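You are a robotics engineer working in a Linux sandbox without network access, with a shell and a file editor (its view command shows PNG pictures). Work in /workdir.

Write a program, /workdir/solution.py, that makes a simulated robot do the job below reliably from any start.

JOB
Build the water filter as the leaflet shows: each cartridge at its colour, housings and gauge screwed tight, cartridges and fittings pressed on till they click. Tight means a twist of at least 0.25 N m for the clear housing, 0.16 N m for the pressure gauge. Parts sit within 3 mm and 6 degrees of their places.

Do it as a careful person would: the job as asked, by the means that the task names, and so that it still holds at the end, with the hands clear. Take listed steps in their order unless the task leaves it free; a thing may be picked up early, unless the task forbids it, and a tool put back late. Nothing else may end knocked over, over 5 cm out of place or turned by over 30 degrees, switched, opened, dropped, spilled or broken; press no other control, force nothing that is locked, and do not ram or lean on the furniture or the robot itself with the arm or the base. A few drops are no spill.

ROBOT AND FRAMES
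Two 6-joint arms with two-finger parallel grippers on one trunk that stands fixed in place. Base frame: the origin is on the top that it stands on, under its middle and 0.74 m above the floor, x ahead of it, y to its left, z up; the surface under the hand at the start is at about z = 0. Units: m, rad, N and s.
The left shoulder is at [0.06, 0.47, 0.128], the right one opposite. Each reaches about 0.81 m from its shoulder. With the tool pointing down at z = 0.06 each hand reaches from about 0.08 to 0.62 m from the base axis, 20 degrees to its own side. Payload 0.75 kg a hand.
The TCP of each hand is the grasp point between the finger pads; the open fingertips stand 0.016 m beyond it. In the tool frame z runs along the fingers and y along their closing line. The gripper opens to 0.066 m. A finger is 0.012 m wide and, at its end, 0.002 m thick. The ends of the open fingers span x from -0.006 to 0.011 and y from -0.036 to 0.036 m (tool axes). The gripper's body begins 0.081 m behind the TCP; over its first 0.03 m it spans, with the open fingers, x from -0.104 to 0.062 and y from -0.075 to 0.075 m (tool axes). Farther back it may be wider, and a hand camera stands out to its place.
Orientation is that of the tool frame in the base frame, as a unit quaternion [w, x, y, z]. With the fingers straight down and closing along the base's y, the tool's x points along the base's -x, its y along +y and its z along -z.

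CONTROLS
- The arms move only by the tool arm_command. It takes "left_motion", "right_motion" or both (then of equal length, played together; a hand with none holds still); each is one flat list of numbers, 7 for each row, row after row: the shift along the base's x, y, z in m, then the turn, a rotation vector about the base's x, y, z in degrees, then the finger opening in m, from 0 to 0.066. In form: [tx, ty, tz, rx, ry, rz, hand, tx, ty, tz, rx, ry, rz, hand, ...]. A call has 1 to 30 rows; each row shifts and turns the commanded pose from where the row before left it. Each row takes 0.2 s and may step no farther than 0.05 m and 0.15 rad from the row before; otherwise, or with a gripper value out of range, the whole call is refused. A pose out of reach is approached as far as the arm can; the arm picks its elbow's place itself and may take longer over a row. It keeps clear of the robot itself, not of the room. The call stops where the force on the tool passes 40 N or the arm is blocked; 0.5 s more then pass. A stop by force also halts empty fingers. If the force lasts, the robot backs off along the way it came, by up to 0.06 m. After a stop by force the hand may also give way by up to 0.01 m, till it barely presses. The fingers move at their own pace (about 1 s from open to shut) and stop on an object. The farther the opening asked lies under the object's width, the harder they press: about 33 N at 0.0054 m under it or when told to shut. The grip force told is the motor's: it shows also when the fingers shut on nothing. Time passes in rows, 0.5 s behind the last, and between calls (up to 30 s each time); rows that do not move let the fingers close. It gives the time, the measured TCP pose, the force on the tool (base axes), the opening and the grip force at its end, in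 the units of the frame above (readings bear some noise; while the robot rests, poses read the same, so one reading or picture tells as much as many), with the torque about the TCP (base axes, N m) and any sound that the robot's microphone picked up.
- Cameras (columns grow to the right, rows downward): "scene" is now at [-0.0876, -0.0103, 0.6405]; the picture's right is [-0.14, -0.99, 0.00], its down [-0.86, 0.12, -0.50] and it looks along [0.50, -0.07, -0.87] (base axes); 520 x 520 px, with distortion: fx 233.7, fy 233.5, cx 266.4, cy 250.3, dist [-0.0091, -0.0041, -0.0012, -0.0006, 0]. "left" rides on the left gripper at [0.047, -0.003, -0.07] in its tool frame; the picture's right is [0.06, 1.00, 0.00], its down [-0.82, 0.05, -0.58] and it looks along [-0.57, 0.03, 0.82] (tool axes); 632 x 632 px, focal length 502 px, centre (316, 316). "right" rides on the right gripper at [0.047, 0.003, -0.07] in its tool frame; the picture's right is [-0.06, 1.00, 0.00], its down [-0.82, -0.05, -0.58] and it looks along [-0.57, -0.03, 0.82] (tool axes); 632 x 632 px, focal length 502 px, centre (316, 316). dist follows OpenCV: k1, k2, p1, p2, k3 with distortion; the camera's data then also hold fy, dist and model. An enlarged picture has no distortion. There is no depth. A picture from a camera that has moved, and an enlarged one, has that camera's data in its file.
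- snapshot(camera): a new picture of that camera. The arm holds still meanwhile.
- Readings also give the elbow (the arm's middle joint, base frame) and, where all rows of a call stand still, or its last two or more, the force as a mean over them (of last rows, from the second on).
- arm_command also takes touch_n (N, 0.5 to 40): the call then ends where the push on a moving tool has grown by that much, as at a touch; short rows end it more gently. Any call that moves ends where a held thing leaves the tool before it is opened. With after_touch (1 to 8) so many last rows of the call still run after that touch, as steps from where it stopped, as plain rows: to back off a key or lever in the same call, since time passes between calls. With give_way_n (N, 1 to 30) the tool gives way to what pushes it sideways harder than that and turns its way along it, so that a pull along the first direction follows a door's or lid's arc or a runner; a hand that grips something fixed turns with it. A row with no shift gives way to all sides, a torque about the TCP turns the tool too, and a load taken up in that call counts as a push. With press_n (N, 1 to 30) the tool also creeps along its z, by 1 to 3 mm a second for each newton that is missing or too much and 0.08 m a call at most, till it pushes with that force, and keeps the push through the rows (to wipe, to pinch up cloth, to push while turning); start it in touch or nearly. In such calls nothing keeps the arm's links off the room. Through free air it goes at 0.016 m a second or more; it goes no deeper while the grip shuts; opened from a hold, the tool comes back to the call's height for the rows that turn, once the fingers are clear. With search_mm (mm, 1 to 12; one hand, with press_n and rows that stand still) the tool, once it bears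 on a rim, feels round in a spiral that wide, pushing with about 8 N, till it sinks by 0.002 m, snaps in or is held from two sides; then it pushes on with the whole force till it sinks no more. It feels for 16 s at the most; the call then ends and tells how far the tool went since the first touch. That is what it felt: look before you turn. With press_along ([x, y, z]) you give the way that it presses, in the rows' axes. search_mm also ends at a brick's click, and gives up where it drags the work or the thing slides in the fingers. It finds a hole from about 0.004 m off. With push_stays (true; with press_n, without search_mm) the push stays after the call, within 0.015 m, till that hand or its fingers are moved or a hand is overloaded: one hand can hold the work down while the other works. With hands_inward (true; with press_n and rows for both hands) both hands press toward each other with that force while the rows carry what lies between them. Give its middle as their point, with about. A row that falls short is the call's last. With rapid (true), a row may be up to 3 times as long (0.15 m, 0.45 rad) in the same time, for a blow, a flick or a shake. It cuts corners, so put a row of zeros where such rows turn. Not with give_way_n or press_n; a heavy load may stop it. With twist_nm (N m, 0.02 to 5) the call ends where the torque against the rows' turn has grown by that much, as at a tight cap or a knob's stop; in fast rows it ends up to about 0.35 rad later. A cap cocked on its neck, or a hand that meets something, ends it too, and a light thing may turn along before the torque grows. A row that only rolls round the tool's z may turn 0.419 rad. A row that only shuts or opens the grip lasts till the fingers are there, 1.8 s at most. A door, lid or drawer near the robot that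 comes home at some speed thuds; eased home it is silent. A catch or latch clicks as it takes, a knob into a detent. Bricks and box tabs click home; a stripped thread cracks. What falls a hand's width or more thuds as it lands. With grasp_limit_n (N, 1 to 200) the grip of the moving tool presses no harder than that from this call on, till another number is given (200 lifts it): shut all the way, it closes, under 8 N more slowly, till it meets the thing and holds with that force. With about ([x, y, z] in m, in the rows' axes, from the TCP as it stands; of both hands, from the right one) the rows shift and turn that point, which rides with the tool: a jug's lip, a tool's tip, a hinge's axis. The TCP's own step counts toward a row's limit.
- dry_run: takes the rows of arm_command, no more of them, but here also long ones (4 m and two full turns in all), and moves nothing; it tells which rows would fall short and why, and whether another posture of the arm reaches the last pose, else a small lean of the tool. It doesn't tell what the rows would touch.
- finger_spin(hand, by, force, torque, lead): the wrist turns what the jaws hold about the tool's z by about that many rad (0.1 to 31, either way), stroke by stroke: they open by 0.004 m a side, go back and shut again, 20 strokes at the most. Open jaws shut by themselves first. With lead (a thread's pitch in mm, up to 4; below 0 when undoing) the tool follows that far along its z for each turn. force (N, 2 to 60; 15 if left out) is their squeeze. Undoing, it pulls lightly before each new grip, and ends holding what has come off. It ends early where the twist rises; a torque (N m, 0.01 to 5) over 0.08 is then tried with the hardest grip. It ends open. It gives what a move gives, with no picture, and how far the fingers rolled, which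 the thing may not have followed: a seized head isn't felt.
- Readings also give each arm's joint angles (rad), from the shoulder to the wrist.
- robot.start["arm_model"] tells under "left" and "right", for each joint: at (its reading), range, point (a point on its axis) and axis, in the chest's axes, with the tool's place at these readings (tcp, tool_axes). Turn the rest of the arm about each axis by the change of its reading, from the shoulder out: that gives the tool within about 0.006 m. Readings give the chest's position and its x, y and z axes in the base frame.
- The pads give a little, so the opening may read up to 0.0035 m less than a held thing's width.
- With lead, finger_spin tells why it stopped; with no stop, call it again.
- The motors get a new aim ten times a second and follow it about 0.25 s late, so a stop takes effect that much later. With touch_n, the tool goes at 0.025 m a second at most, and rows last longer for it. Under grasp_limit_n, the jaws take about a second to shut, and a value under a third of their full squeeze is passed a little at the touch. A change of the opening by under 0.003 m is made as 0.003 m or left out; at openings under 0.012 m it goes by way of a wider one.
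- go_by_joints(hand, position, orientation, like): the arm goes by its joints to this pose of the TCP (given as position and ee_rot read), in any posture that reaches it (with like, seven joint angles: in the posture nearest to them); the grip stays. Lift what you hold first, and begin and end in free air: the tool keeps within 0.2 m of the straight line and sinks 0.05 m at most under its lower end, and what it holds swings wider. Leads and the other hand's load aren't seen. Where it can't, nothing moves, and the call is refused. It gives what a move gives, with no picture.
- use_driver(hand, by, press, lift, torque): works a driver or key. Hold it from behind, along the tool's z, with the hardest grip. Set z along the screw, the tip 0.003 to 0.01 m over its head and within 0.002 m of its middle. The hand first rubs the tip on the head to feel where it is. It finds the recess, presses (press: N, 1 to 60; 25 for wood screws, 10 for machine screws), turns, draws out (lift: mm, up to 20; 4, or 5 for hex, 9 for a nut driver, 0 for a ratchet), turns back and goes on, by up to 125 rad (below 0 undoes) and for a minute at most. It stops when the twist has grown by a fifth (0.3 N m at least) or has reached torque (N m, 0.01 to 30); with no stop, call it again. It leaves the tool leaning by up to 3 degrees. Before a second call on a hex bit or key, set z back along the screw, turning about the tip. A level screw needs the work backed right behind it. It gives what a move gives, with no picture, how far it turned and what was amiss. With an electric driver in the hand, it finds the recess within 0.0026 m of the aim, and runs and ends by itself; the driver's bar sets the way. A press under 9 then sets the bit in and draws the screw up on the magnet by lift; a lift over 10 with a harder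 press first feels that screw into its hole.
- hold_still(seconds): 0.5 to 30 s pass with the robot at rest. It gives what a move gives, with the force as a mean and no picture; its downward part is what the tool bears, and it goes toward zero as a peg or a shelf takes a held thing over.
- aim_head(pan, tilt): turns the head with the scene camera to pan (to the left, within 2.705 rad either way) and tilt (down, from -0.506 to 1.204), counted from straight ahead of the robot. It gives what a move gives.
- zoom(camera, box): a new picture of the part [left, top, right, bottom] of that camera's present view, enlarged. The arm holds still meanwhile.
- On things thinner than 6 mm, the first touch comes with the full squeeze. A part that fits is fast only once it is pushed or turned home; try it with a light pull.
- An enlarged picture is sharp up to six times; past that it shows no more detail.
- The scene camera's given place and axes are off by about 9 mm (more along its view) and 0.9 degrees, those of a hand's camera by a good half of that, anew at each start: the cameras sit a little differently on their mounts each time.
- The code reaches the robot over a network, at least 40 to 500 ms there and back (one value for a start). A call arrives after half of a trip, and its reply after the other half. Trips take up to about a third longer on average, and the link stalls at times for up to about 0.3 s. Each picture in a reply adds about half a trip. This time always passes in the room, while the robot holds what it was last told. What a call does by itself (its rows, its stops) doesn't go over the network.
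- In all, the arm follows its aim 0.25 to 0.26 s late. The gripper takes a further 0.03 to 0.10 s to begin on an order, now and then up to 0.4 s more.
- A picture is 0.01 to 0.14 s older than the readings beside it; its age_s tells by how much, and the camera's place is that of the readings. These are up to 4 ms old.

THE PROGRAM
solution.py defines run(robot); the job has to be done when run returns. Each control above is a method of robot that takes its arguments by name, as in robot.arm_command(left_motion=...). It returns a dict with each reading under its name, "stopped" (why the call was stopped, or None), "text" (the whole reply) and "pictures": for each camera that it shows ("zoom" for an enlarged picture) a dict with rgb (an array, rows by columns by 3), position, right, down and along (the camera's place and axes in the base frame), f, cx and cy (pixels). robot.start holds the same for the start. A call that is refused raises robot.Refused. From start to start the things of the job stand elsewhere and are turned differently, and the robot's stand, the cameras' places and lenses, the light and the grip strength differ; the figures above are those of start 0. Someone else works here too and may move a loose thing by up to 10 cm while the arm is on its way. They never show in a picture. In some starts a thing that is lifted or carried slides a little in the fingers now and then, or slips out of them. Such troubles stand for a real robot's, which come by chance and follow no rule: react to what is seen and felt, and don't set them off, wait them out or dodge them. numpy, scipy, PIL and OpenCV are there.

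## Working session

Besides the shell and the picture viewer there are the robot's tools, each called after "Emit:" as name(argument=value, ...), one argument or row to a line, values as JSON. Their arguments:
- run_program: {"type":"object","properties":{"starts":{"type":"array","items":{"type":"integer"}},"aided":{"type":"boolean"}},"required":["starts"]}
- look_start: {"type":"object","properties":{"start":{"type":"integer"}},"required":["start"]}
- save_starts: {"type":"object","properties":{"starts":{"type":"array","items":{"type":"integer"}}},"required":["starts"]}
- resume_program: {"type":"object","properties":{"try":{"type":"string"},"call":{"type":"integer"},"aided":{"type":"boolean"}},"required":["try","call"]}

Start 0 reads:
t: 0.0
left_position: [0.3648, 0.2021, 0.2231]
left_ee_rot: [-0.006, 0.003, 1.0, 0.006]
left_ft_force: [0.4, 0.4, 0.2]
left_wrist_torque: [0.0, 0.03, 0.0]
left_grip_width: 0.0659
left_grip_force: 0.1
left_joint angles: [0.721, 0.171, 0.0, 1.37, 0.0, 1.618, 0.716]
left_elbow: [0.1421, 0.398, 0.414]
right_position: [0.3383, -0.1008, 0.2227]
right_ee_rot: [-0.004, -0.003, 1.0, -0.006]
right_ft_force: [-1.0, 0.9, -0.1]
right_wrist_torque: [-0.02, -0.02, 0.0]
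right_grip_width: 0.0659
right_grip_force: 0.0
right_joint angles: [0.925, 0.384, 0.0, 1.058, 0.0, 1.716, 0.92]
right_elbow: [0.1611, -0.3359, 0.3841]
chest position: [0.0, 0.0, 0.1281]
chest axes: [[1.0, 0.0004, 0.0], [-0.0004, 1.0, 0.0], [0.0, 0.0, 1.0]]
head pan, tilt: [-0.141, 1.047]
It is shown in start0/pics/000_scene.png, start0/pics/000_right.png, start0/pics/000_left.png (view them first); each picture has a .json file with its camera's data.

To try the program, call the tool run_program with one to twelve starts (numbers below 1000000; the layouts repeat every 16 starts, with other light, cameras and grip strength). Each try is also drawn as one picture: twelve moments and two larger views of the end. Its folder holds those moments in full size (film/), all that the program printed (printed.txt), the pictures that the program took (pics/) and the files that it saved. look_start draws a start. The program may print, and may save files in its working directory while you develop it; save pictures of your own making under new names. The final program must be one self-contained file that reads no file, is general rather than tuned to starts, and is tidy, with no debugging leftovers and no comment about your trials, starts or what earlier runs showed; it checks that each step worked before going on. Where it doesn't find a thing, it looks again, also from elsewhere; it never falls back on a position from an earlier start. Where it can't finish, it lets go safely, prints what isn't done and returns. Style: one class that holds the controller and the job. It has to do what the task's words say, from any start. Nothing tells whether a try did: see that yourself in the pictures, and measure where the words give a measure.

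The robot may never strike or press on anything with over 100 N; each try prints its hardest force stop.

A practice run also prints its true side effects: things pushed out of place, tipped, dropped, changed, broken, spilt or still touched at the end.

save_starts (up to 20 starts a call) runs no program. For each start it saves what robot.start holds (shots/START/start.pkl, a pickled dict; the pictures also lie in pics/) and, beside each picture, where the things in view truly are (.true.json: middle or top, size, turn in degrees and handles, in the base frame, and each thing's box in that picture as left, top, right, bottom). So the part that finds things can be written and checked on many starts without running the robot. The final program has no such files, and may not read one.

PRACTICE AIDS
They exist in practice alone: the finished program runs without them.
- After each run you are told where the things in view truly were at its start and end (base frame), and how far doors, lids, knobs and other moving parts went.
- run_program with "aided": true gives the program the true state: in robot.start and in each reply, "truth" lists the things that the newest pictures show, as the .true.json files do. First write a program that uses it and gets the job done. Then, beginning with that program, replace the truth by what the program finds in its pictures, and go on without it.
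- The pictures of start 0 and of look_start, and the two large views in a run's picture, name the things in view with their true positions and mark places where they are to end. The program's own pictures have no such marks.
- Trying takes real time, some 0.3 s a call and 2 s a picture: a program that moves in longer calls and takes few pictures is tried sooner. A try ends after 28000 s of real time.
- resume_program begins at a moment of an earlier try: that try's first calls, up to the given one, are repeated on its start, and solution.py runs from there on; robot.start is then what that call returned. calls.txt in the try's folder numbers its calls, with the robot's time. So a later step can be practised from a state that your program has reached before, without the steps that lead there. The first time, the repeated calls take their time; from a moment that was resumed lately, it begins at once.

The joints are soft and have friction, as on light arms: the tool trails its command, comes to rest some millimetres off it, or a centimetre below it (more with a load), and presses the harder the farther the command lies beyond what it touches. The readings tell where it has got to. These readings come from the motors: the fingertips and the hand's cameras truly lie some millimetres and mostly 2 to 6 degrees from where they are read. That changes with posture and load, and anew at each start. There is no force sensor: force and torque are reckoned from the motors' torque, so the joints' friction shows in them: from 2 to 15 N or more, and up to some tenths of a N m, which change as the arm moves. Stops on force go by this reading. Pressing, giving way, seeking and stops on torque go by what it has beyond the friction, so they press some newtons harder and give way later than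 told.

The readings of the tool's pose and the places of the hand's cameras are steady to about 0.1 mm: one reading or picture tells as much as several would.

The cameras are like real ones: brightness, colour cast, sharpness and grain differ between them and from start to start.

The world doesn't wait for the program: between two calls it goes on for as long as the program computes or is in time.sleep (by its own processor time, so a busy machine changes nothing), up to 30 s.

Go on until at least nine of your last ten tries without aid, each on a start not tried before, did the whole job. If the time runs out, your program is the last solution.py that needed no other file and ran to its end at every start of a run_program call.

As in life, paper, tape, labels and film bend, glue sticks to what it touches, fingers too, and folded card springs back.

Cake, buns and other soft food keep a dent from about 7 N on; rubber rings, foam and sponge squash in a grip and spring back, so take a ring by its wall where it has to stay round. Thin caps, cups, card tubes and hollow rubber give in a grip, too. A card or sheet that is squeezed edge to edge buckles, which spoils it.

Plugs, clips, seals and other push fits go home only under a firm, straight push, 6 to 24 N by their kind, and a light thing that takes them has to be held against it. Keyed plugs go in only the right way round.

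```bash
cd /workdir; ls -laR . | head -50; cat start0/pics/*.json; nproc; free -g; python3 -c "import cv2, scipy, numpy; print(cv2.__version__, scipy.__version__, numpy.__version__)"; pip list 2>/dev/null
```

```text
.:
total 16
drwxr-xr-x  4 agent agent 4096 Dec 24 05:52 .
drwxr-xr-x 22 root  root  4096 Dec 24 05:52 ..
drwxr-xr-x  2 agent agent 4096 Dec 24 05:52 pics
drwxr-xr-x  3 agent agent 4096 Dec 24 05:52 start0

./pics:
total 8
drwxr-xr-x 2 agent agent 4096 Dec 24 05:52 .
drwxr-xr-x 4 agent agent 4096 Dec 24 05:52 ..

./start0:
total 12
drwxr-xr-x 3 agent agent 4096 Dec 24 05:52 .
drwxr-xr-x 4 agent agent 4096 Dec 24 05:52 ..
drwxr-xr-x 2 agent agent 4096 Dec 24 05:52 pics

./start0/pics:
total 1240
drwxr-xr-x 2 agent agent   4096 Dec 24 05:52 .
drwxr-xr-x 3 agent agent   4096 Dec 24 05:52 ..
-rw-r--r-- 1 agent agent    196 Jan  1  1970 000_left.json
-rw-r--r-- 1 agent agent 440395 Jan  1  1970 000_left.png
-rw-r--r-- 1 agent agent    198 Jan  1  1970 000_right.json
-rw-r--r-- 1 agent agent 412359 Jan  1  1970 000_right.png
-rw-r--r-- 1 agent agent    282 Jan  1  1970 000_scene.json
-rw-r--r-- 1 agent agent 392108 Jan  1  1970 000_scene.png
{"position": [0.3194, 0.199, 0.294], "right": [-0.0552, 0.9984, 0.0113], "down": [0.8237, 0.0392, 0.5656], "along": [0.5644, 0.0405, -0.8246], "f": 502.1, "cx": 316.0, "cy": 316.0, "age_s": 0.114}{"position": [0.292, -0.0975, 0.2937], "right": [0.054, 0.9984, -0.014], "down": [0.8217, -0.0364, 0.5687], "along": [0.5672, -0.0423, -0.8225], "f": 502.1, "cx": 316.0, "cy": 316.0, "age_s": 0.121}{"position": [-0.0876, -0.0103, 0.6405], "right": [-0.1398, -0.9902, 0.0], "down": [-0.8574, 0.1211, -0.5002], "along": [0.4953, -0.0699, -0.8659], "f": 233.7, "cx": 266.4, "cy": 250.3, "fy": 233.5, "dist": [-0.0091, -0.0041, -0.0012, -0.0006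, 0], "model": "radial", "age_s": 0.123}2
               total        used        free      shared  buff/cache   available
Mem:               3           0           3           0           0           3
Swap:              0           0           0
4.12.0 1.16.1 2.3.5
```

View /workdir/start0/pics/000_scene.png

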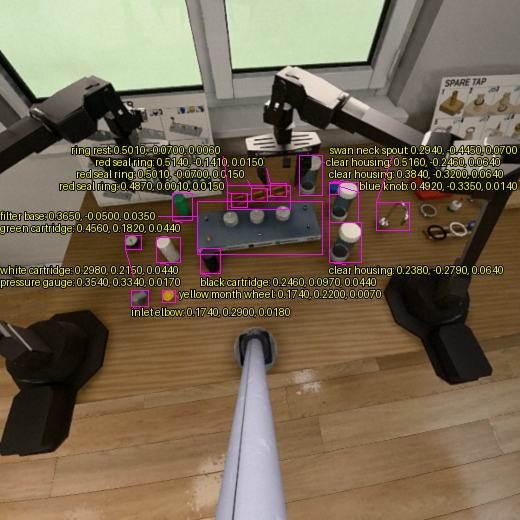

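View /workdir/start0/pics/000_right.png

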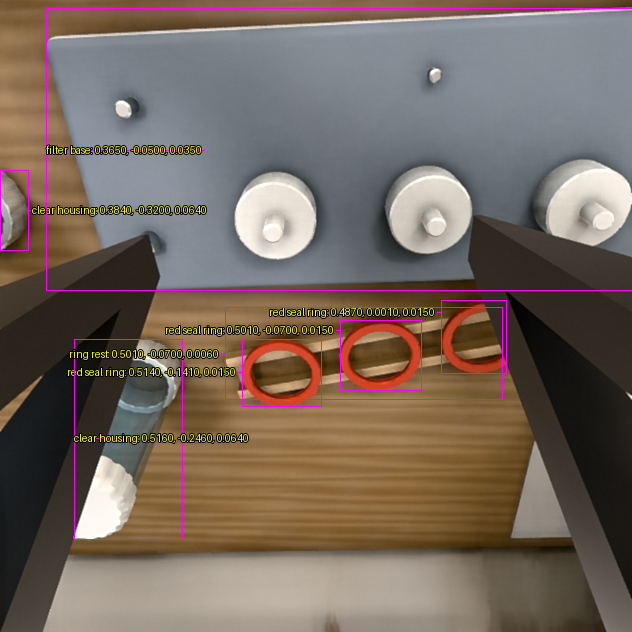

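View /workdir/start0/pics/000_left.png

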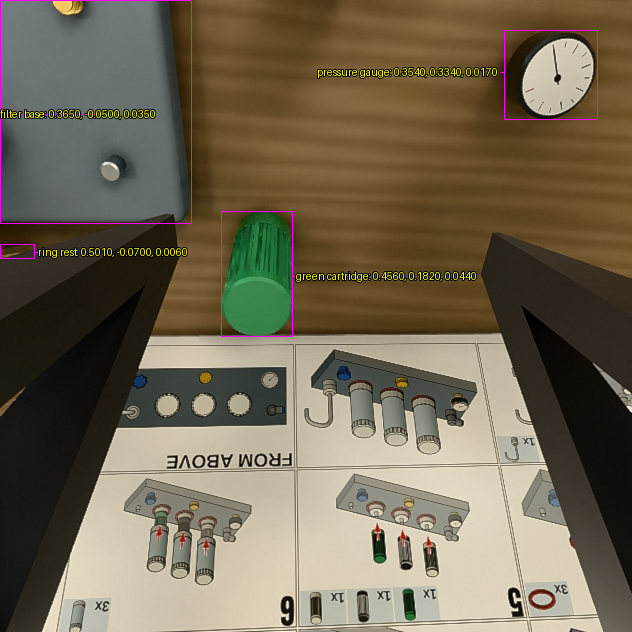

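Emit:
save_starts(
  starts=[0,1,2,3,4,5,6,7,8,9,10,11,12,13,14,15],
)

```text
shots/0: start.pkl, pics/000_scene.true.json, pics/000_right.true.json, pics/000_left.true.json
shots/1: start.pkl, pics/000_scene.true.json, pics/000_right.true.json, pics/000_left.true.json
shots/2: start.pkl, pics/000_scene.true.json, pics/000_right.true.json, pics/000_left.true.json
shots/3: start.pkl, pics/000_scene.true.json, pics/000_right.true.json, pics/000_left.true.json
shots/4: start.pkl, pics/000_scene.true.json, pics/000_right.true.json, pics/000_left.true.json
shots/5: start.pkl, pics/000_scene.true.json, pics/000_right.true.json, pics/000_left.true.json
shots/6: start.pkl, pics/000_scene.true.json, pics/000_right.true.json, pics/000_left.true.json
shots/7: start.pkl, pics/000_scene.true.json, pics/000_right.true.json, pics/000_left.true.json
shots/8: start.pkl, pics/000_scene.true.json, pics/000_right.true.json, pics/000_left.true.json
shots/9: start.pkl, pics/000_scene.true.json, pics/000_right.true.json, pics/000_left.true.json
shots/10: start.pkl, pics/000_scene.true.json, pics/000_right.true.json, pics/000_left.true.json
shots/11: start.pkl, pics/000_scene.true.json, pics/000_right.true.json, pics/000_left.true.json
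shots/12: start.pkl, pics/000_scene.true.json, pics/000_right.true.json, pics/000_left.true.json
shots/13: start.pkl, pics/000_scene.true.json, pics/000_right.true.json, pics/000_left.true.json
shots/14: start.pkl, pics/000_scene.true.json, pics/000_right.true.json, pics/000_left.true.json
shots/15: start.pkl, pics/000_scene.true.json, pics/000_right.true.json, pics/000_left.true.json
```

Emit:
look_start(
  start=1,
)

```text
t: 0.0
left_position: [0.3494, 0.2793, 0.275]
left_ee_rot: [-0.006, 0.001, 1.0, 0.003]
left_ft_force: [-1.0, 0.4, -0.9]
left_wrist_torque: [-0.04, 0.02, 0.05]
left_grip_width: 0.0659
left_grip_force: 0.1
left_joint angles: [0.581, -0.021, 0.0, 1.44, 0.002, 1.738, 0.579]
left_elbow: [0.104, 0.4409, 0.429]
right_position: [0.39, -0.6214, 0.2099]
right_ee_rot: [-0.013, 0.002, 1.0, 0.005]
right_ft_force: [0.6, 0.4, 0.2]
right_wrist_torque: [0.01, -0.01, -0.02]
right_grip_width: 0.0659
right_grip_force: 0.1
right_joint angles: [-0.429, 0.031, 0.0, 1.595, -0.002, 1.545, -0.426]
right_elbow: [0.1231, -0.499, 0.426]
chest position: [0.0001, -0.0001, 0.1281]
chest axes: [[1.0, 0.0004, 0.0], [-0.0004, 1.0, 0.0], [0.0, 0.0, 1.0]]
head pan, tilt: [-0.103, 1.014]
pictures: runs/002_start1/pics/000_scene.png, runs/002_start1/pics/000_right.png, runs/002_start1/pics/000_left.png
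```

```bash
cd /workdir; ls -R shots/0 runs; cat shots/0/pics/000_scene.true.json; python3 -c "
import pickle
s=pickle.load(open('shots/0/start.pkl','rb'))
for k,v in s.items():
    if k=='pictures':
        for c,p in v.items(): print(c,{a:(b if a!='rgb' else b.shape) for a,b in p.items()})
    else: print(k,':',v)
"
```

```text
runs:
002_start1

runs/002_start1:
pics

runs/002_start1/pics:
000_left.json
000_left.png
000_right.json
000_right.png
000_scene.json
000_scene.png

shots/0:
pics
start.pkl

shots/0/pics:
000_left.json
000_left.png
000_left.true.json
000_right.json
000_right.png
000_right.true.json
000_scene.json
000_scene.png
000_scene.true.json
{"time_s": 0.0, "things": [{"name": "red seal ring", "centre": [0.487, 0.001, 0.015], "size": [0.057, 0.057, 0.006], "yaw": -79.0, "tilt": 0, "foot_top_z": [0.012, 0.018], "box": [231, 193, 247, 207]}, {"name": "red seal ring", "centre": [0.501, -0.07, 0.015], "size": [0.057, 0.057, 0.006], "yaw": -79.0, "tilt": 0, "foot_top_z": [0.012, 0.018], "box": [251, 188, 267, 201]}, {"name": "red seal ring", "centre": [0.514, -0.141, 0.015], "size": [0.057, 0.057, 0.006], "yaw": -79.0, "tilt": 0, "foot_top_z": [0.012, 0.018], "box": [270, 183, 286, 196]}, {"name": "white cartridge", "centre": [0.298, 0.215, 0.044], "size": [0.036, 0.036, 0.088], "yaw": 166.0, "tilt": 0, "foot_top_z": [0.0, 0.088], "box": [156, 237, 180, 262]}, {"name": "clear housing", "centre": [0.238, -0.279, 0.064], "size": [0.055, 0.055, 0.128], "yaw": -127.0, "tilt": 0, "foot_top_z": [0.0, 0.128], "box": [329, 222, 361, 262]}, {"name": "black cartridge", "centre": [0.246, 0.097, 0.044], "size": [0.036, 0.036, 0.088], "yaw": -93.0, "tilt": 0, "foot_top_z": [0.0, 0.088], "box": [200, 248, 220, 273]}, {"name": "clear housing", "centre": [0.384, -0.32, 0.064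], "size": [0.055, 0.055, 0.128], "yaw": -69.0, "tilt": 0, "foot_top_z": [0.0, 0.128], "box": [329, 182, 358, 222]}, {"name": "green cartridge", "centre": [0.456, 0.182, 0.044], "size": [0.036, 0.036, 0.088], "yaw": 101.0, "tilt": 0, "foot_top_z": [0.0, 0.088], "box": [172, 193, 192, 220]}, {"name": "clear housing", "centre": [0.516, -0.246, 0.064], "size": [0.055, 0.055, 0.128], "yaw": 97.0, "tilt": 0, "foot_top_z": [0.0, 0.128], "box": [299, 155, 322, 195]}, {"name": "inlet elbow", "centre": [0.174, 0.29, 0.018], "size": [0.04, 0.025, 0.036], "yaw": 120.0, "tilt": 0, "foot_top_z": [0.0, 0.036], "box": [131, 290, 148, 306]}, {"name": "blue knob", "centre": [0.492, -0.335, 0.014], "size": [0.034, 0.034, 0.027], "yaw": -11.0, "tilt": 0, "foot_top_z": [0.0, 0.027], "box": [329, 183, 339, 194]}, {"name": "swan neck spout", "centre": [0.294, -0.445, 0.07], "size": [0.083, 0.032, 0.141], "yaw": 174.0, "tilt": 0, "foot_top_z": [0.0, 0.141], "box": [376, 202, 409, 230]}, {"name": "yellow month wheel", "centre": [0.174, 0.22, 0.007], "size": [0.03, 0.03, 0.013], "yaw": -121.0, "tilt": 0, "foot_top_z": [0.0, 0.013], "box": [162, 290, 175, 302]}, {"name": "pressure gauge", "centre": [0.354, 0.334, 0.017], "size": [0.04, 0.04, 0.034], "yaw": -21.0, "tilt": 0, "foot_top_z": [0.0, 0.034], "box": [125, 235, 141, 249]}, {"name": "filter base", "centre": [0.365, -0.05, 0.035], "size": [0.38, 0.14, 0.069], "yaw": -90.0, "tilt": 0, "foot_top_z": [0.0, 0.069], "box": [197, 201, 322, 254]}, {"name": "ring rest", "centre": [0.501, -0.07, 0.006], "size": [0.22, 0.038, 0.012], "yaw": -79.0, "tilt": 0, "foot_top_z": [0.0, 0.012], "box": [227, 185, 290, 209]}]}stopped : None
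text : t: 0.0
left_position: [0.3648, 0.2021, 0.2231]
left_ee_rot: [-0.006, 0.003, 1.0, 0.006]
left_ft_force: [0.4, 0.4, 0.2]
left_wrist_torque: [0.0, 0.03, 0.0]
left_grip_width: 0.0659
left_grip_force: 0.1
left_joint angles: [0.721, 0.171, 0.0, 1.37, 0.0, 1.618, 0.716]
left_elbow: [0.1421, 0.398, 0.414]
right_position: [0.3383, -0.1008, 0.2227]
right_ee_rot: [-0.004, -0.003, 1.0, -0.006]
right_ft_force: [-1.0, 0.9, -0.1]
right_wrist_torque: [-0.02, -0.02, 0.0]
right_grip_width: 0.0659
right_grip_force: 0.0
right_joint angles: [0.925, 0.384, 0.0, 1.058, 0.0, 1.716, 0.92]
right_elbow: [0.1611, -0.3359, 0.3841]
chest position: [0.0, 0.0, 0.1281]
chest axes: [[1.0, 0.0004, 0.0], [-0.0004, 1.0, 0.0], [0.0, 0.0, 1.0]]
head pan, tilt: [-0.141, 1.047]
t : 0.0
left_position : [0.3648, 0.2021, 0.2231]
left_ee_rot : [-0.006, 0.003, 1.0, 0.006]
left_ft_force : [0.4, 0.4, 0.2]
left_wrist_torque : [0.0, 0.03, 0.0]
left_grip_width : 0.0659
left_grip_force : 0.1
left_joint angles : [0.721, 0.171, 0.0, 1.37, 0.0, 1.618, 0.716]
left_elbow : [0.1421, 0.398, 0.414]
right_position : [0.3383, -0.1008, 0.2227]
right_ee_rot : [-0.004, -0.003, 1.0, -0.006]
right_ft_force : [-1.0, 0.9, -0.1]
right_wrist_torque : [-0.02, -0.02, 0.0]
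right_grip_width : 0.0659
right_grip_force : 0.0
right_joint angles : [0.925, 0.384, 0.0, 1.058, 0.0, 1.716, 0.92]
right_elbow : [0.1611, -0.3359, 0.3841]
chest position : [0.0, 0.0, 0.1281]
chest axes : [[1.0, 0.0004, 0.0], [-0.0004, 1.0, 0.0], [0.0, 0.0, 1.0]]
head pan, tilt : [-0.141, 1.047]
scene {'position': array([-0.0876, -0.0103,  0.6405]), 'right': array([-0.1398, -0.9902,  0.    ]), 'down': array([-0.8574,  0.1211, -0.5002]), 'along': array([ 0.4953, -0.0699, -0.8659]), 'f': 233.7, 'cx': 266.4, 'cy': 250.3, 'fy': 233.5, 'dist': array([-0.0091, -0.0041, -0.0012, -0.0006,  0.    ]), 'model': 'radial', 'age_s': 0.123, 'rgb': (520, 520, 3)}
right {'position': array([ 0.292 , -0.0975,  0.2937]), 'right': array([ 0.054 ,  0.9984, -0.014 ]), 'down': array([ 0.8217, -0.0364,  0.5687]), 'along': array([ 0.5672, -0.0423, -0.8225]), 'f': 502.1, 'cx': 316.0, 'cy': 316.0, 'age_s': 0.121, 'rgb': (632, 632, 3)}
left {'position': array([0.3194, 0.199 , 0.294 ]), 'right': array([-0.0552,  0.9984,  0.0113]), 'down': array([0.8237, 0.0392, 0.5656]), 'along': array([ 0.5644,  0.0405, -0.8246]), 'f': 502.1, 'cx': 316.0, 'cy': 316.0, 'age_s': 0.114, 'rgb': (632, 632, 3)}
arm_model : {'left': {'at': [0.72117, 0.17017, 0.0, 1.37008, -0.00035, 1.61844, 0.71558], 'range': [[-3.05433, 3.05433], [-1.81514, 1.22173], [0.0, 0.0], [0.03491, 3.10669], [-3.05433, 3.05433], [-1.8326, 2.19911], [-3.05433, 3.05433]], 'point': [[0.06, 0.47, -0.048], [0.06, 0.47, 0.0], [0.06, 0.47, 0.0], [0.1422, 0.3977, 0.2856], [0.2924, 0.2657, 0.2917], [0.3674, 0.1997, 0.2947], [0.3661, 0.2009, 0.19]], 'axis': [[0.0, 0.0, -1.0], [0.6603, 0.751, 0.0], [0.0, 0.0, 0.0], [0.6603, 0.751, 0.0], [-0.7507, 0.66, -0.0304], [0.6603, 0.751, 0.0003], [0.0127, -0.0116, 0.9999]], 'slides': [False, False, False, False, False,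 False, False], 'tcp': [0.365, 0.202, 0.095], 'tool_axes': [[-0.9999, 0.0048, 0.0119], [0.005, 0.9999, 0.0115], [-0.0119, 0.0116, -0.9999]]}, 'right': {'at': [0.92502, 0.38415, 0.0, 1.05715, 0.0, 1.71601, 0.91909], 'range': [[-3.05433, 3.05433], [-1.81514, 1.22173], [0.0, 0.0], [0.03491, 3.10669], [-3.05433, 3.05433], [-1.8326, 2.19911], [-3.05433, 3.05433]], 'point': [[0.06, -0.47, -0.048], [0.06, -0.47, 0.0], [0.06, -0.47, 0.0], [0.1609, -0.3361, 0.2559], [0.2802, -0.1777, 0.2817], [0.3399, -0.0985, 0.2946], [0.3389, -0.0998, 0.1899]], 'axis': [[0.0, 0.0, 1.0], [-0.7986, 0.6018, 0.0], [0.0, 0.0, 0.0], [-0.7986, 0.6018, 0.0], [0.5968, 0.792, 0.1292], [-0.7986, 0.6018, 0.0], [-0.0094, -0.0125, -0.9999]], 'slides': [False, False, False, False, False, False, False], 'tcp': [0.3381, -0.101, 0.0949], 'tool_axes': [[-1.0, -0.005, 0.0086], [-0.0051, 0.9999, -0.0124], [-0.0086, -0.0125, -0.9999]]}}
```

View /workdir/runs/002_start1/pics/000_scene.png

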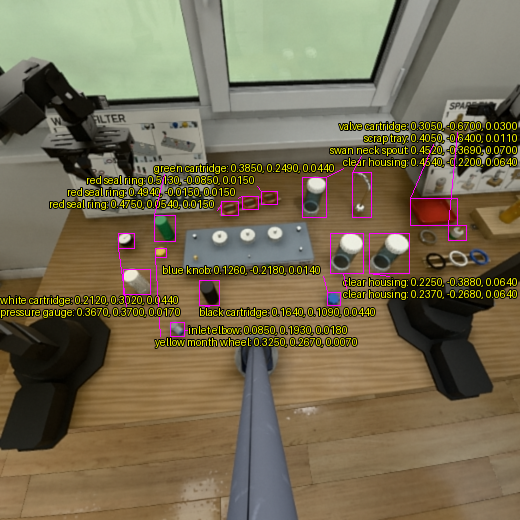

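```bash
cd /workdir; mkdir -p dev; cat > dev/tab.py <<'E'
import json,pickle
import numpy as np
from PIL import Image
for s in range(16):
    th={}
    st=pickle.load(open(f'shots/{s}/start.pkl','rb'))
    print('==',s,st['left_position'],st['right_position'],st['head pan, tilt'],st['pictures']['scene']['position'],st['pictures']['scene']['f'],st['pictures']['left']['f'],st['pictures']['right']['f'])
    for c in ['scene','left','right']:
        for t in json.load(open(f'shots/{s}/pics/000_{c}.true.json'))['things']:
            th[(t['name'],tuple(t['centre']))]=t
    for k in sorted(th): 
        t=th[k]; print('   ',t['name'],t['centre'],t['yaw'],t['size'] if s==0 or 'ring rest' in t['name'] or t['name']=='filter base' else '')
E
python3 dev/tab.py > dev/tab.txt; head -120 dev/tab.txt; grep -E "==|filter base|rest" dev/tab.txt
python3 - <<'E'
from PIL import Image
for b in range(2):
    im=Image.new('RGB',(1600,1760))
    for i in range(8):
        s=b*8+i
        a=Image.open(f'/workdir/shots/{s}/pics/000_scene.png').crop((60,110,460,330)).resize((800,440),Image.LANCZOS)
        im.paste(a,((i%2)*800,(i//2)*440))
    im.save(f'/workdir/dev/m{b}.png')
E
```

```text
== 0 [0.3648, 0.2021, 0.2231] [0.3383, -0.1008, 0.2227] [-0.141, 1.047] [-0.0876 -0.0103  0.6405] 233.7 502.1 502.1
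    black cartridge [0.246, 0.097, 0.044] -93.0 [0.036, 0.036, 0.088]
    blue knob [0.492, -0.335, 0.014] -11.0 [0.034, 0.034, 0.027]
    clear housing [0.238, -0.279, 0.064] -127.0 [0.055, 0.055, 0.128]
    clear housing [0.384, -0.32, 0.064] -69.0 [0.055, 0.055, 0.128]
    clear housing [0.516, -0.246, 0.064] 97.0 [0.055, 0.055, 0.128]
    filter base [0.365, -0.05, 0.035] -90.0 [0.38, 0.14, 0.069]
    green cartridge [0.456, 0.182, 0.044] 101.0 [0.036, 0.036, 0.088]
    inlet elbow [0.174, 0.29, 0.018] 120.0 [0.04, 0.025, 0.036]
    pressure gauge [0.354, 0.334, 0.017] -21.0 [0.04, 0.04, 0.034]
    red seal ring [0.487, 0.001, 0.015] -79.0 [0.057, 0.057, 0.006]
    red seal ring [0.501, -0.07, 0.015] -79.0 [0.057, 0.057, 0.006]
    red seal ring [0.514, -0.141, 0.015] -79.0 [0.057, 0.057, 0.006]
    ring rest [0.501, -0.07, 0.006] -79.0 [0.22, 0.038, 0.012]
    swan neck spout [0.294, -0.445, 0.07] 174.0 [0.083, 0.032, 0.141]
    white cartridge [0.298, 0.215, 0.044] 166.0 [0.036, 0.036, 0.088]
    yellow month wheel [0.174, 0.22, 0.007] -121.0 [0.03, 0.03, 0.013]
== 1 [0.3494, 0.2793, 0.275] [0.39, -0.6214, 0.2099] [-0.103, 1.014] [-0.0848 -0.0078  0.6429] 245.7 502.1 502.1
    black cartridge [0.164, 0.109, 0.044] -165.0 
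    blue knob [0.126, -0.218, 0.014] 171.0 
    clear housing [0.225, -0.388, 0.064] -47.0 
    clear housing [0.237, -0.268, 0.064] -133.0 
    clear housing [0.454, -0.22, 0.064] 11.0 
    green cartridge [0.385, 0.249, 0.044] 101.0 
    inlet elbow [0.085, 0.193, 0.018] 46.0 
    pressure gauge [0.367, 0.37, 0.017] 90.0 
    red seal ring [0.475, 0.054, 0.015] -75.0 
    red seal ring [0.494, -0.015, 0.015] -75.0 
    red seal ring [0.513, -0.085, 0.015] -75.0 
    scrap tray [0.405, -0.64, 0.011] -90.0 
    swan neck spout [0.452, -0.369, 0.07] 27.0 
    valve cartridge [0.305, -0.67, 0.03] -90.0 
    white cartridge [0.212, 0.302, 0.044] 68.0 
    yellow month wheel [0.325, 0.267, 0.007] 88.0 
== 2 [0.3033, 0.1804, 0.2442] [0.3407, -0.0914, 0.2225] [0.04, 1.1] [-0.091   0.0028  0.6368] 227.7 502.1 502.1
    black cartridge [0.095, 0.18, 0.044] -46.0 
    blue knob [0.375, -0.394, 0.014] 100.0 
    clear housing [0.116, -0.274, 0.064] 18.0 
    clear housing [0.295, -0.295, 0.064] -19.0 
    clear housing [0.438, -0.252, 0.064] 136.0 
    filter base [0.315, 0.0, 0.035] -90.0 [0.38, 0.14, 0.069]
    green cartridge [0.31, 0.26, 0.044] -154.0 
    inlet elbow [0.394, 0.263, 0.018] 179.0 
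    pressure gauge [0.422, 0.429, 0.017] -165.0 
    red seal ring [0.449, -0.014, 0.015] -78.0 
    red seal ring [0.464, -0.084, 0.015] -78.0 
    red seal ring [0.479, -0.155, 0.015] -78.0 
    ring rest [0.464, -0.084, 0.006] -78.0 [0.22, 0.038, 0.012]
    swan neck spout [0.085, -0.098, 0.07] 148.0 
    white cartridge [0.213, 0.296, 0.044] 139.0 
    yellow month wheel [0.132, 0.044, 0.007] 42.0 
== 3 [0.388, 0.3512, 0.2714] [0.3954, -0.4709, 0.2033] [-0.042, 1.037] [-0.0863 -0.0031  0.6412] 273.3 502.1 502.1
    black cartridge [0.19, 0.16, 0.044] -118.0 
    blue knob [0.118, 0.036, 0.014] 105.0 
    clear housing [0.223, -0.364, 0.064] 161.0 
    clear housing [0.256, -0.252, 0.064] -148.0 
    clear housing [0.501, -0.202, 0.064] -30.0 
    foot flange [0.305, -0.58, 0.006] -90.0 
    green cartridge [0.435, 0.226, 0.044] -99.0 
    inlet elbow [0.247, 0.423, 0.018] 104.0 
    pressure gauge [0.283, 0.326, 0.017] 55.0 
    red seal ring [0.481, 0.057, 0.015] -75.0 
    red seal ring [0.5, -0.013, 0.015] -75.0 
    red seal ring [0.519, -0.082, 0.015] -75.0 
    scrap tray [0.405, -0.64, 0.011] -90.0 
    swan neck spout [0.112, -0.166, 0.07] 138.0 
    white cartridge [0.353, 0.248, 0.044] -25.0 
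    yellow month wheel [0.177, 0.234, 0.007] 157.0 
== 4 [0.3308, 0.3022, 0.2245] [0.3458, -0.0697, 0.2218] [-0.017, 0.906] [-0.0769 -0.0015  0.6515] 247.5 502.1 502.1
    black cartridge [0.256, 0.207, 0.044] -44.0 
    blue knob [0.425, -0.465, 0.014] -32.0 
    clear housing [0.207, -0.241, 0.064] -25.0 
    clear housing [0.26, -0.343, 0.064] -61.0 
    clear housing [0.498, -0.248, 0.064] -87.0 
    filter base [0.365, -0.05, 0.035] -90.0 [0.38, 0.14, 0.069]
    green cartridge [0.445, 0.196, 0.044] 124.0 
    inlet elbow [0.207, 0.397, 0.018] -48.0 
    pressure gauge [0.479, 0.384, 0.017] -106.0 
    red seal ring [0.531, -0.156, 0.015] -93.0 
    red seal ring [0.536, -0.084, 0.015] -93.0 
    red seal ring [0.54, -0.013, 0.015] -93.0 
    ring rest [0.536, -0.084, 0.006] -93.0 [0.22, 0.038, 0.012]
    swan neck spout [0.393, -0.311, 0.07] 117.0 
    white cartridge [0.331, 0.273, 0.044] -148.0 
    yellow month wheel [0.185, 0.296, 0.007] -155.0 
== 5 [0.3327, 0.2537, 0.2848] [0.3466, -0.0654, 0.2484] [-0.096, 1.025] [-0.0855 -0.0073  0.6422] 284.9 502.1 502.1
    black cartridge [0.148, 0.065, 0.044] 117.0 
    blue knob [0.348, -0.445, 0.014] 109.0 
    clear housing [0.145, -0.328, 0.064] -67.0 
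    clear housing [0.168, -0.224, 0.064] 137.0 
    clear housing [0.296, -0.302, 0.064] 119.0 
    filter base [0.315, -0.05, 0.035] -90.0 [0.38, 0.14, 0.069]
    green cartridge [0.388, 0.203, 0.044] -13.0 
    inlet elbow [0.285, 0.336, 0.018] 44.0 
    pressure gauge [0.425, 0.392, 0.017] -137.0 
    red seal ring [0.474, -0.182, 0.015] -97.0 
    red seal ring [0.482, -0.11, 0.015] -97.0 
    red seal ring [0.491, -0.039, 0.015] -97.0 
    ring rest [0.482, -0.11, 0.006] -97.0 [0.22, 0.038, 0.012]
    swan neck spout [0.55, -0.307, 0.07] -6.0 
    white cartridge [0.282, 0.247, 0.044] -64.0 
    yellow month wheel [0.165, 0.281, 0.007] -91.0 
== 6 [0.3065, 0.2854, 0.3124] [0.3957, -0.4695, 0.2034] [-0.005, 1.021] [-8.500e-02 -4.000e-04  6.423e-01] 260.0 502.1 502.1
    black cartridge [0.089, 0.335, 0.044] 94.0 
    blue knob [0.212, -0.464, 0.014] -13.0 
    clear housing [0.039, -0.102, 0.064] -45.0 
    clear housing [0.176, -0.282, 0.064] -113.0 
    clear housing [0.371, -0.254, 0.064] 32.0 
    foot flange [0.255, -0.58, 0.006] -90.0 
    green cartridge [0.393, 0.15, 0.044] -103.0 
    inlet elbow [0.087, 0.207, 0.018] 96.0 
    pressure gauge [0.314, 0.341, 0.017] -64.0 
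    red seal ring [0.394, -0.123, 0.015] -105.0 
    red seal ring [0.412, -0.053, 0.015] -105.0 
    red seal ring [0.431, 0.017, 0.015] -105.0 
    scrap tray [0.355, -0.64, 0.011] -90.0 
    swan neck spout [0.485, -0.295, 0.07] -150.0 
    white cartridge [0.299, 0.266, 0.044] -119.0 
    yellow month wheel [0.185, 0.424, 0.007] -115.0 
== 7 [0.3374, 0.2456, 0.224] [0.2843, -0.0515, 0.2686] [-0.084, 0.96] [-0.0809 -0.0066  0.6471] 254.7 502.1 502.1
== 0 [0.3648, 0.2021, 0.2231] [0.3383, -0.1008, 0.2227] [-0.141, 1.047] [-0.0876 -0.0103  0.6405] 233.7 502.1 502.1
    filter base [0.365, -0.05, 0.035] -90.0 [0.38, 0.14, 0.069]
    ring rest [0.501, -0.07, 0.006] -79.0 [0.22, 0.038, 0.012]
== 1 [0.3494, 0.2793, 0.275] [0.39, -0.6214, 0.2099] [-0.103, 1.014] [-0.0848 -0.0078  0.6429] 245.7 502.1 502.1
== 2 [0.3033, 0.1804, 0.2442] [0.3407, -0.0914, 0.2225] [0.04, 1.1] [-0.091   0.0028  0.6368] 227.7 502.1 502.1
    filter base [0.315, 0.0, 0.035] -90.0 [0.38, 0.14, 0.069]
    ring rest [0.464, -0.084, 0.006] -78.0 [0.22, 0.038, 0.012]
== 3 [0.388, 0.3512, 0.2714] [0.3954, -0.4709, 0.2033] [-0.042, 1.037] [-0.0863 -0.0031  0.6412] 273.3 502.1 502.1
== 4 [0.3308, 0.3022, 0.2245] [0.3458, -0.0697, 0.2218] [-0.017, 0.906] [-0.0769 -0.0015  0.6515] 247.5 502.1 502.1
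    filter base [0.365, -0.05, 0.035] -90.0 [0.38, 0.14, 0.069]
    ring rest [0.536, -0.084, 0.006] -93.0 [0.22, 0.038, 0.012]
== 5 [0.3327, 0.2537, 0.2848] [0.3466, -0.0654, 0.2484] [-0.096, 1.025] [-0.0855 -0.0073  0.6422] 284.9 502.1 502.1
    filter base [0.315, -0.05, 0.035] -90.0 [0.38, 0.14, 0.069]
    ring rest [0.482, -0.11, 0.006] -97.0 [0.22, 0.038, 0.012]
== 6 [0.3065, 0.2854, 0.3124] [0.3957, -0.4695, 0.2034] [-0.005, 1.021] [-8.500e-02 -4.000e-04  6.423e-01] 260.0 502.1 502.1
== 7 [0.3374, 0.2456, 0.224] [0.2843, -0.0515, 0.2686] [-0.084, 0.96] [-0.0809 -0.0066  0.6471] 254.7 502.1 502.1
    filter base [0.365, 0.0, 0.035] -90.0 [0.38, 0.14, 0.069]
== 8 [0.354, 0.2769, 0.2706] [0.285, -0.0467, 0.247] [-0.07, 0.916] [-0.0778 -0.0057  0.6506] 239.9 502.1 502.1
    filter base [0.365, 0.0, 0.035] -90.0 [0.38, 0.14, 0.069]
    ring rest [0.491, -0.029, 0.006] -89.0 [0.22, 0.038, 0.012]
== 9 [0.302, 0.1825, 0.2471] [0.3367, -0.1059, 0.2225] [-0.075, 0.925] [-0.0783 -0.0061  0.65  ] 268.4 502.1 502.1
    filter base [0.365, -0.05, 0.035] -90.0 [0.38, 0.14, 0.069]
    ring rest [0.487, -0.043, 0.006] -89.0 [0.22, 0.038, 0.012]
== 10 [0.3506, 0.2931, 0.2801] [0.3473, -0.0624, 0.2221] [-0.066, 1.035] [-0.0862 -0.0049  0.6413] 288.8 502.1 502.1
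    filter base [0.315, 0.0, 0.035] -90.0 [0.38, 0.14, 0.069]
    ring rest [0.448, -0.033, 0.006] -91.0 [0.22, 0.038, 0.012]
== 11 [0.3963, 0.3512, 0.2535] [0.3803, -0.6406, 0.2149] [0.007, 0.929] [-7.840e-02  5.000e-04  6.497e-01] 225.1 502.1 502.1
== 12 [0.2689, 0.2304, 0.316] [0.3757, -0.649, 0.2123] [-0.173, 0.981] [-0.0832 -0.0134  0.6455] 236.5 502.1 502.1
== 13 [0.3047, 0.1794, 0.2775] [0.3435, -0.0809, 0.222] [-0.162, 1.1] [-0.092  -0.0112  0.6368] 244.1 502.1 502.1
    filter base [0.365, -0.05, 0.035] -90.0 [0.38, 0.14, 0.069]
    ring rest [0.533, -0.095, 0.006] -91.0 [0.22, 0.038, 0.012]
== 14 [0.2961, 0.2957, 0.3515] [0.2888, 0.0015, 0.2216] [-0.059, 0.983] [-0.0822 -0.0046  0.6454] 255.7 502.1 502.1
    filter base [0.315, 0.0, 0.035] -90.0 [0.38, 0.14, 0.069]
    ring rest [0.443, -0.015, 0.006] -91.0 [0.22, 0.038, 0.012]
== 15 [0.3752, 0.3359, 0.2509] [0.3519, -0.0335, 0.2213] [-0.058, 0.967] [-0.0808 -0.0045  0.646 ] 258.5 502.1 502.1
    filter base [0.365, 0.0, 0.035] -90.0 [0.38, 0.14, 0.069]
    ring rest [0.481, 0.021, 0.006] -91.0 [0.22, 0.038, 0.012]
```

View /workdir/dev/m0.png

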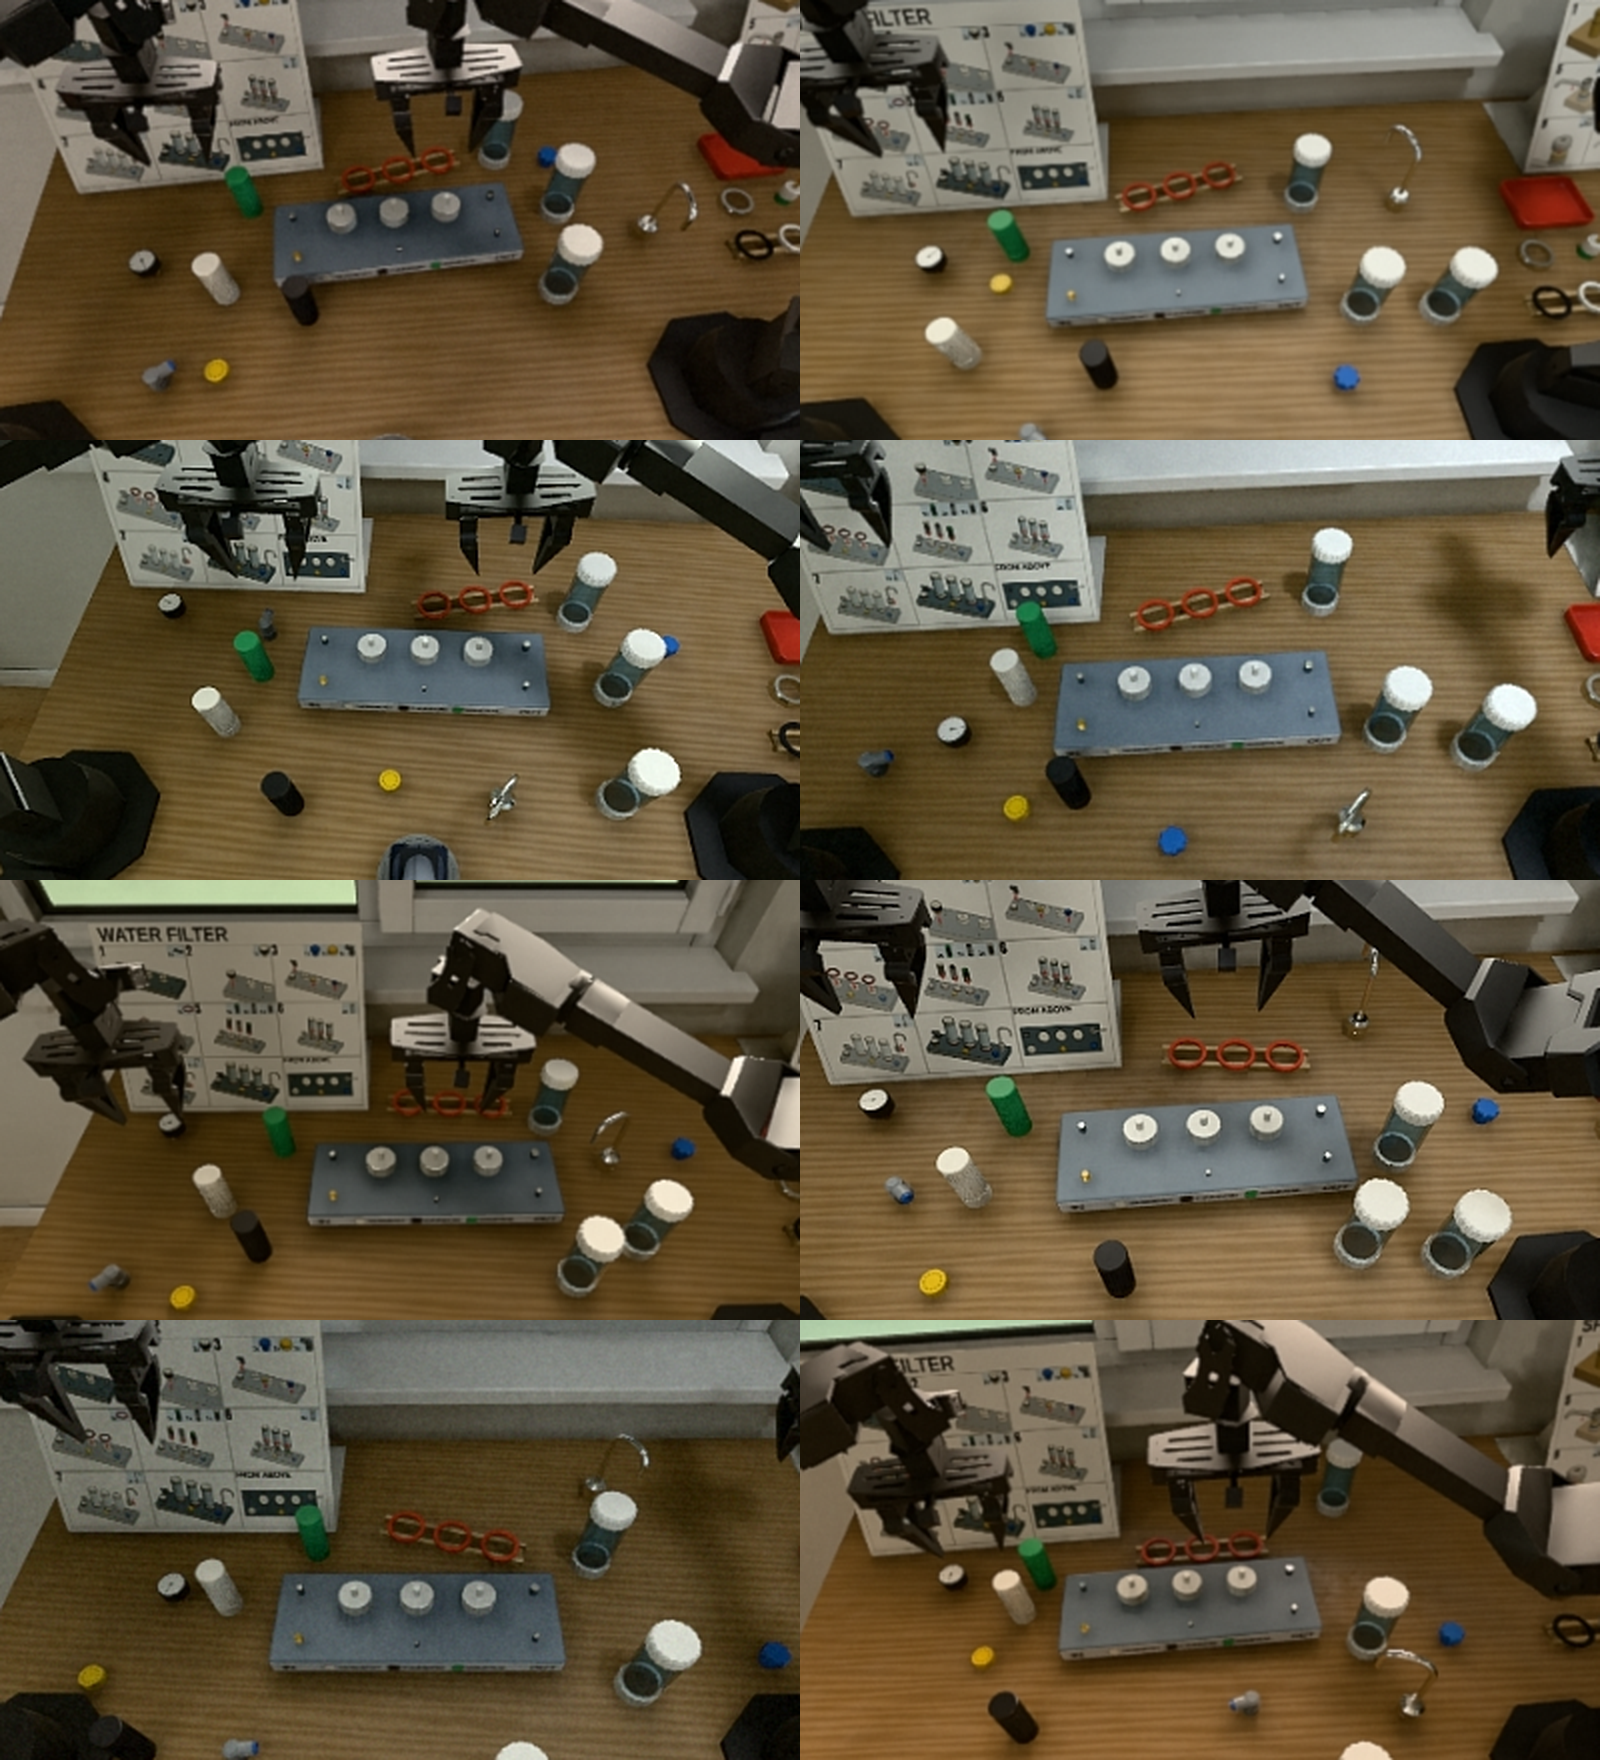

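```bash
cd /workdir; cat > solution.py <<'E'
import numpy as np
from PIL import Image
def run(robot):
    def sv(r,name,cam='zoom'):
        Image.fromarray(r['pictures'][cam]['rgb']).save(name+'.png')
    print(dir(robot))
    r=robot.arm_command(left_motion=[-0.03,0.045,0.0,0,0,0,0.066]*2+[0,0.045,0.0,0,0,0,0.066]*4,right_motion=[0,-0.045,0.01,0,0,0,0.066]*6)
    print(r['text']); print(r.keys(), r['pictures'].keys())
    r=robot.snapshot(camera='scene'); print(r['text']); sv(r,'scene','scene')
    for i,b in enumerate([[90,110,250,270],[100,120,180,200],[160,120,240,200],[100,160,180,240],[160,160,240,240],[200,200,350,350],[200,230,290,320],[270,230,360,320]]):
        r=robot.zoom(camera='scene',box=b); sv(r,f'z{i}')
        print(r['text'],{k:v for k,v in r['pictures']['zoom'].items() if k!='rgb'},r['pictures']['zoom']['rgb'].shape)
E
```

```text
(no output)
```

Emit:
run_program(
  starts=[4],
  aided=true,
)

```text
start 4: the program crashed; ended at 0 s after 1 calls; force stops 0; side effects: none; picture: runs/003_start4/film.png
truly, at the start (base frame, m): red seal ring middle [0.54, -0.013, 0.015], turned -93.0 degrees; red seal ring middle [0.536, -0.084, 0.015], turned -93.0 degrees; red seal ring middle [0.531, -0.156, 0.015], turned -93.0 degrees; white cartridge middle [0.331, 0.273, 0.044], turned -148.0 degrees; clear housing middle [0.207, -0.241, 0.064], turned -25.0 degrees; black cartridge middle [0.256, 0.207, 0.044], turned -44.0 degrees; clear housing middle [0.26, -0.343, 0.064], turned -61.0 degrees; green cartridge middle [0.445, 0.196, 0.044], turned 124.0 degrees; clear housing middle [0.498, -0.248, 0.064], turned -87.0 degrees; inlet elbow middle [0.207, 0.397, 0.018], turned -48.0 degrees; blue knob middle [0.425, -0.465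, 0.014], turned -32.0 degrees; swan neck spout middle [0.393, -0.311, 0.07], turned 117.0 degrees; yellow month wheel middle [0.185, 0.296, 0.007], turned -155.0 degrees; pressure gauge middle [0.479, 0.384, 0.017], turned -106.0 degrees; filter base middle [0.365, -0.05, 0.035], turned -90.0 degrees; ring rest middle [0.536, -0.084, 0.006], turned -93.0 degrees
truly, at the end (base frame, m): red seal ring middle [0.54, -0.013, 0.015], turned -93.0 degrees; red seal ring middle [0.536, -0.084, 0.015], turned -93.0 degrees; red seal ring middle [0.531, -0.156, 0.015], turned -93.0 degrees; white cartridge middle [0.331, 0.273, 0.044], turned -148.0 degrees; clear housing middle [0.207, -0.241, 0.064], turned -25.0 degrees; black cartridge middle [0.256, 0.207, 0.044], turned -44.0 degrees; clear housing middle [0.26, -0.343, 0.064], turned -61.0 degrees; green cartridge middle [0.445, 0.196, 0.044], turned 124.0 degrees; clear housing middle [0.498, -0.248, 0.064], turned -87.0 degrees; inlet elbow middle [0.207, 0.397, 0.018], turned -48.0 degrees; blue knob middle [0.425, -0.465, 0.014], turned -32.0 degrees; swan neck spout middle [0.393, -0.311, 0.07], turned 117.0 degrees; yellow month wheel middle [0.185, 0.296, 0.007], turned -155.0 degrees; pressure gauge middle [0.479, 0.384, 0.017], turned -106.0 degrees; filter base middle [0.365, -0.05, 0.035], turned -90.0 degrees; ring rest middle [0.536, -0.084, 0.006], turned -93.0 degrees
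['Refused', '__class__', '__delattr__', '__dict__', '__dir__', '__doc__', '__eq__', '__firstlineno__', '__format__', '__ge__', '__getattr__', '__getattribute__', '__getstate__', '__gt__', '__hash__', '__init__', '__init_subclass__', '__le__', '__lt__', '__module__', '__ne__', '__new__', '__reduce__', '__reduce_ex__', '__repr__', '__setattr__', '__sizeof__', '__static_attributes__', '__str__', '__subclasshook__', '__weakref__', '_answer', '_n', 'start']
Traceback (most recent call last):
  File "solution.py", line 7, in run
    r=robot.arm_command(left_motion=[-0.03,0.045,0.0,0,0,0,0.066]*2+[0,0.045,0.0,0,0,0,0.066]*4,right_motion=[0,-0.045,0.01,0,0,0,0.066]*6)
Refused: row 1 steps farther than a row can; nothing moved
```

```bash
cd /workdir; sed -i 's/\[-0.03,0.045,0.0,0,0,0,0.066\]\*2/[-0.03,0.035,0.0,0,0,0,0.066]*2/' solution.py
```

```text
(no output)
```

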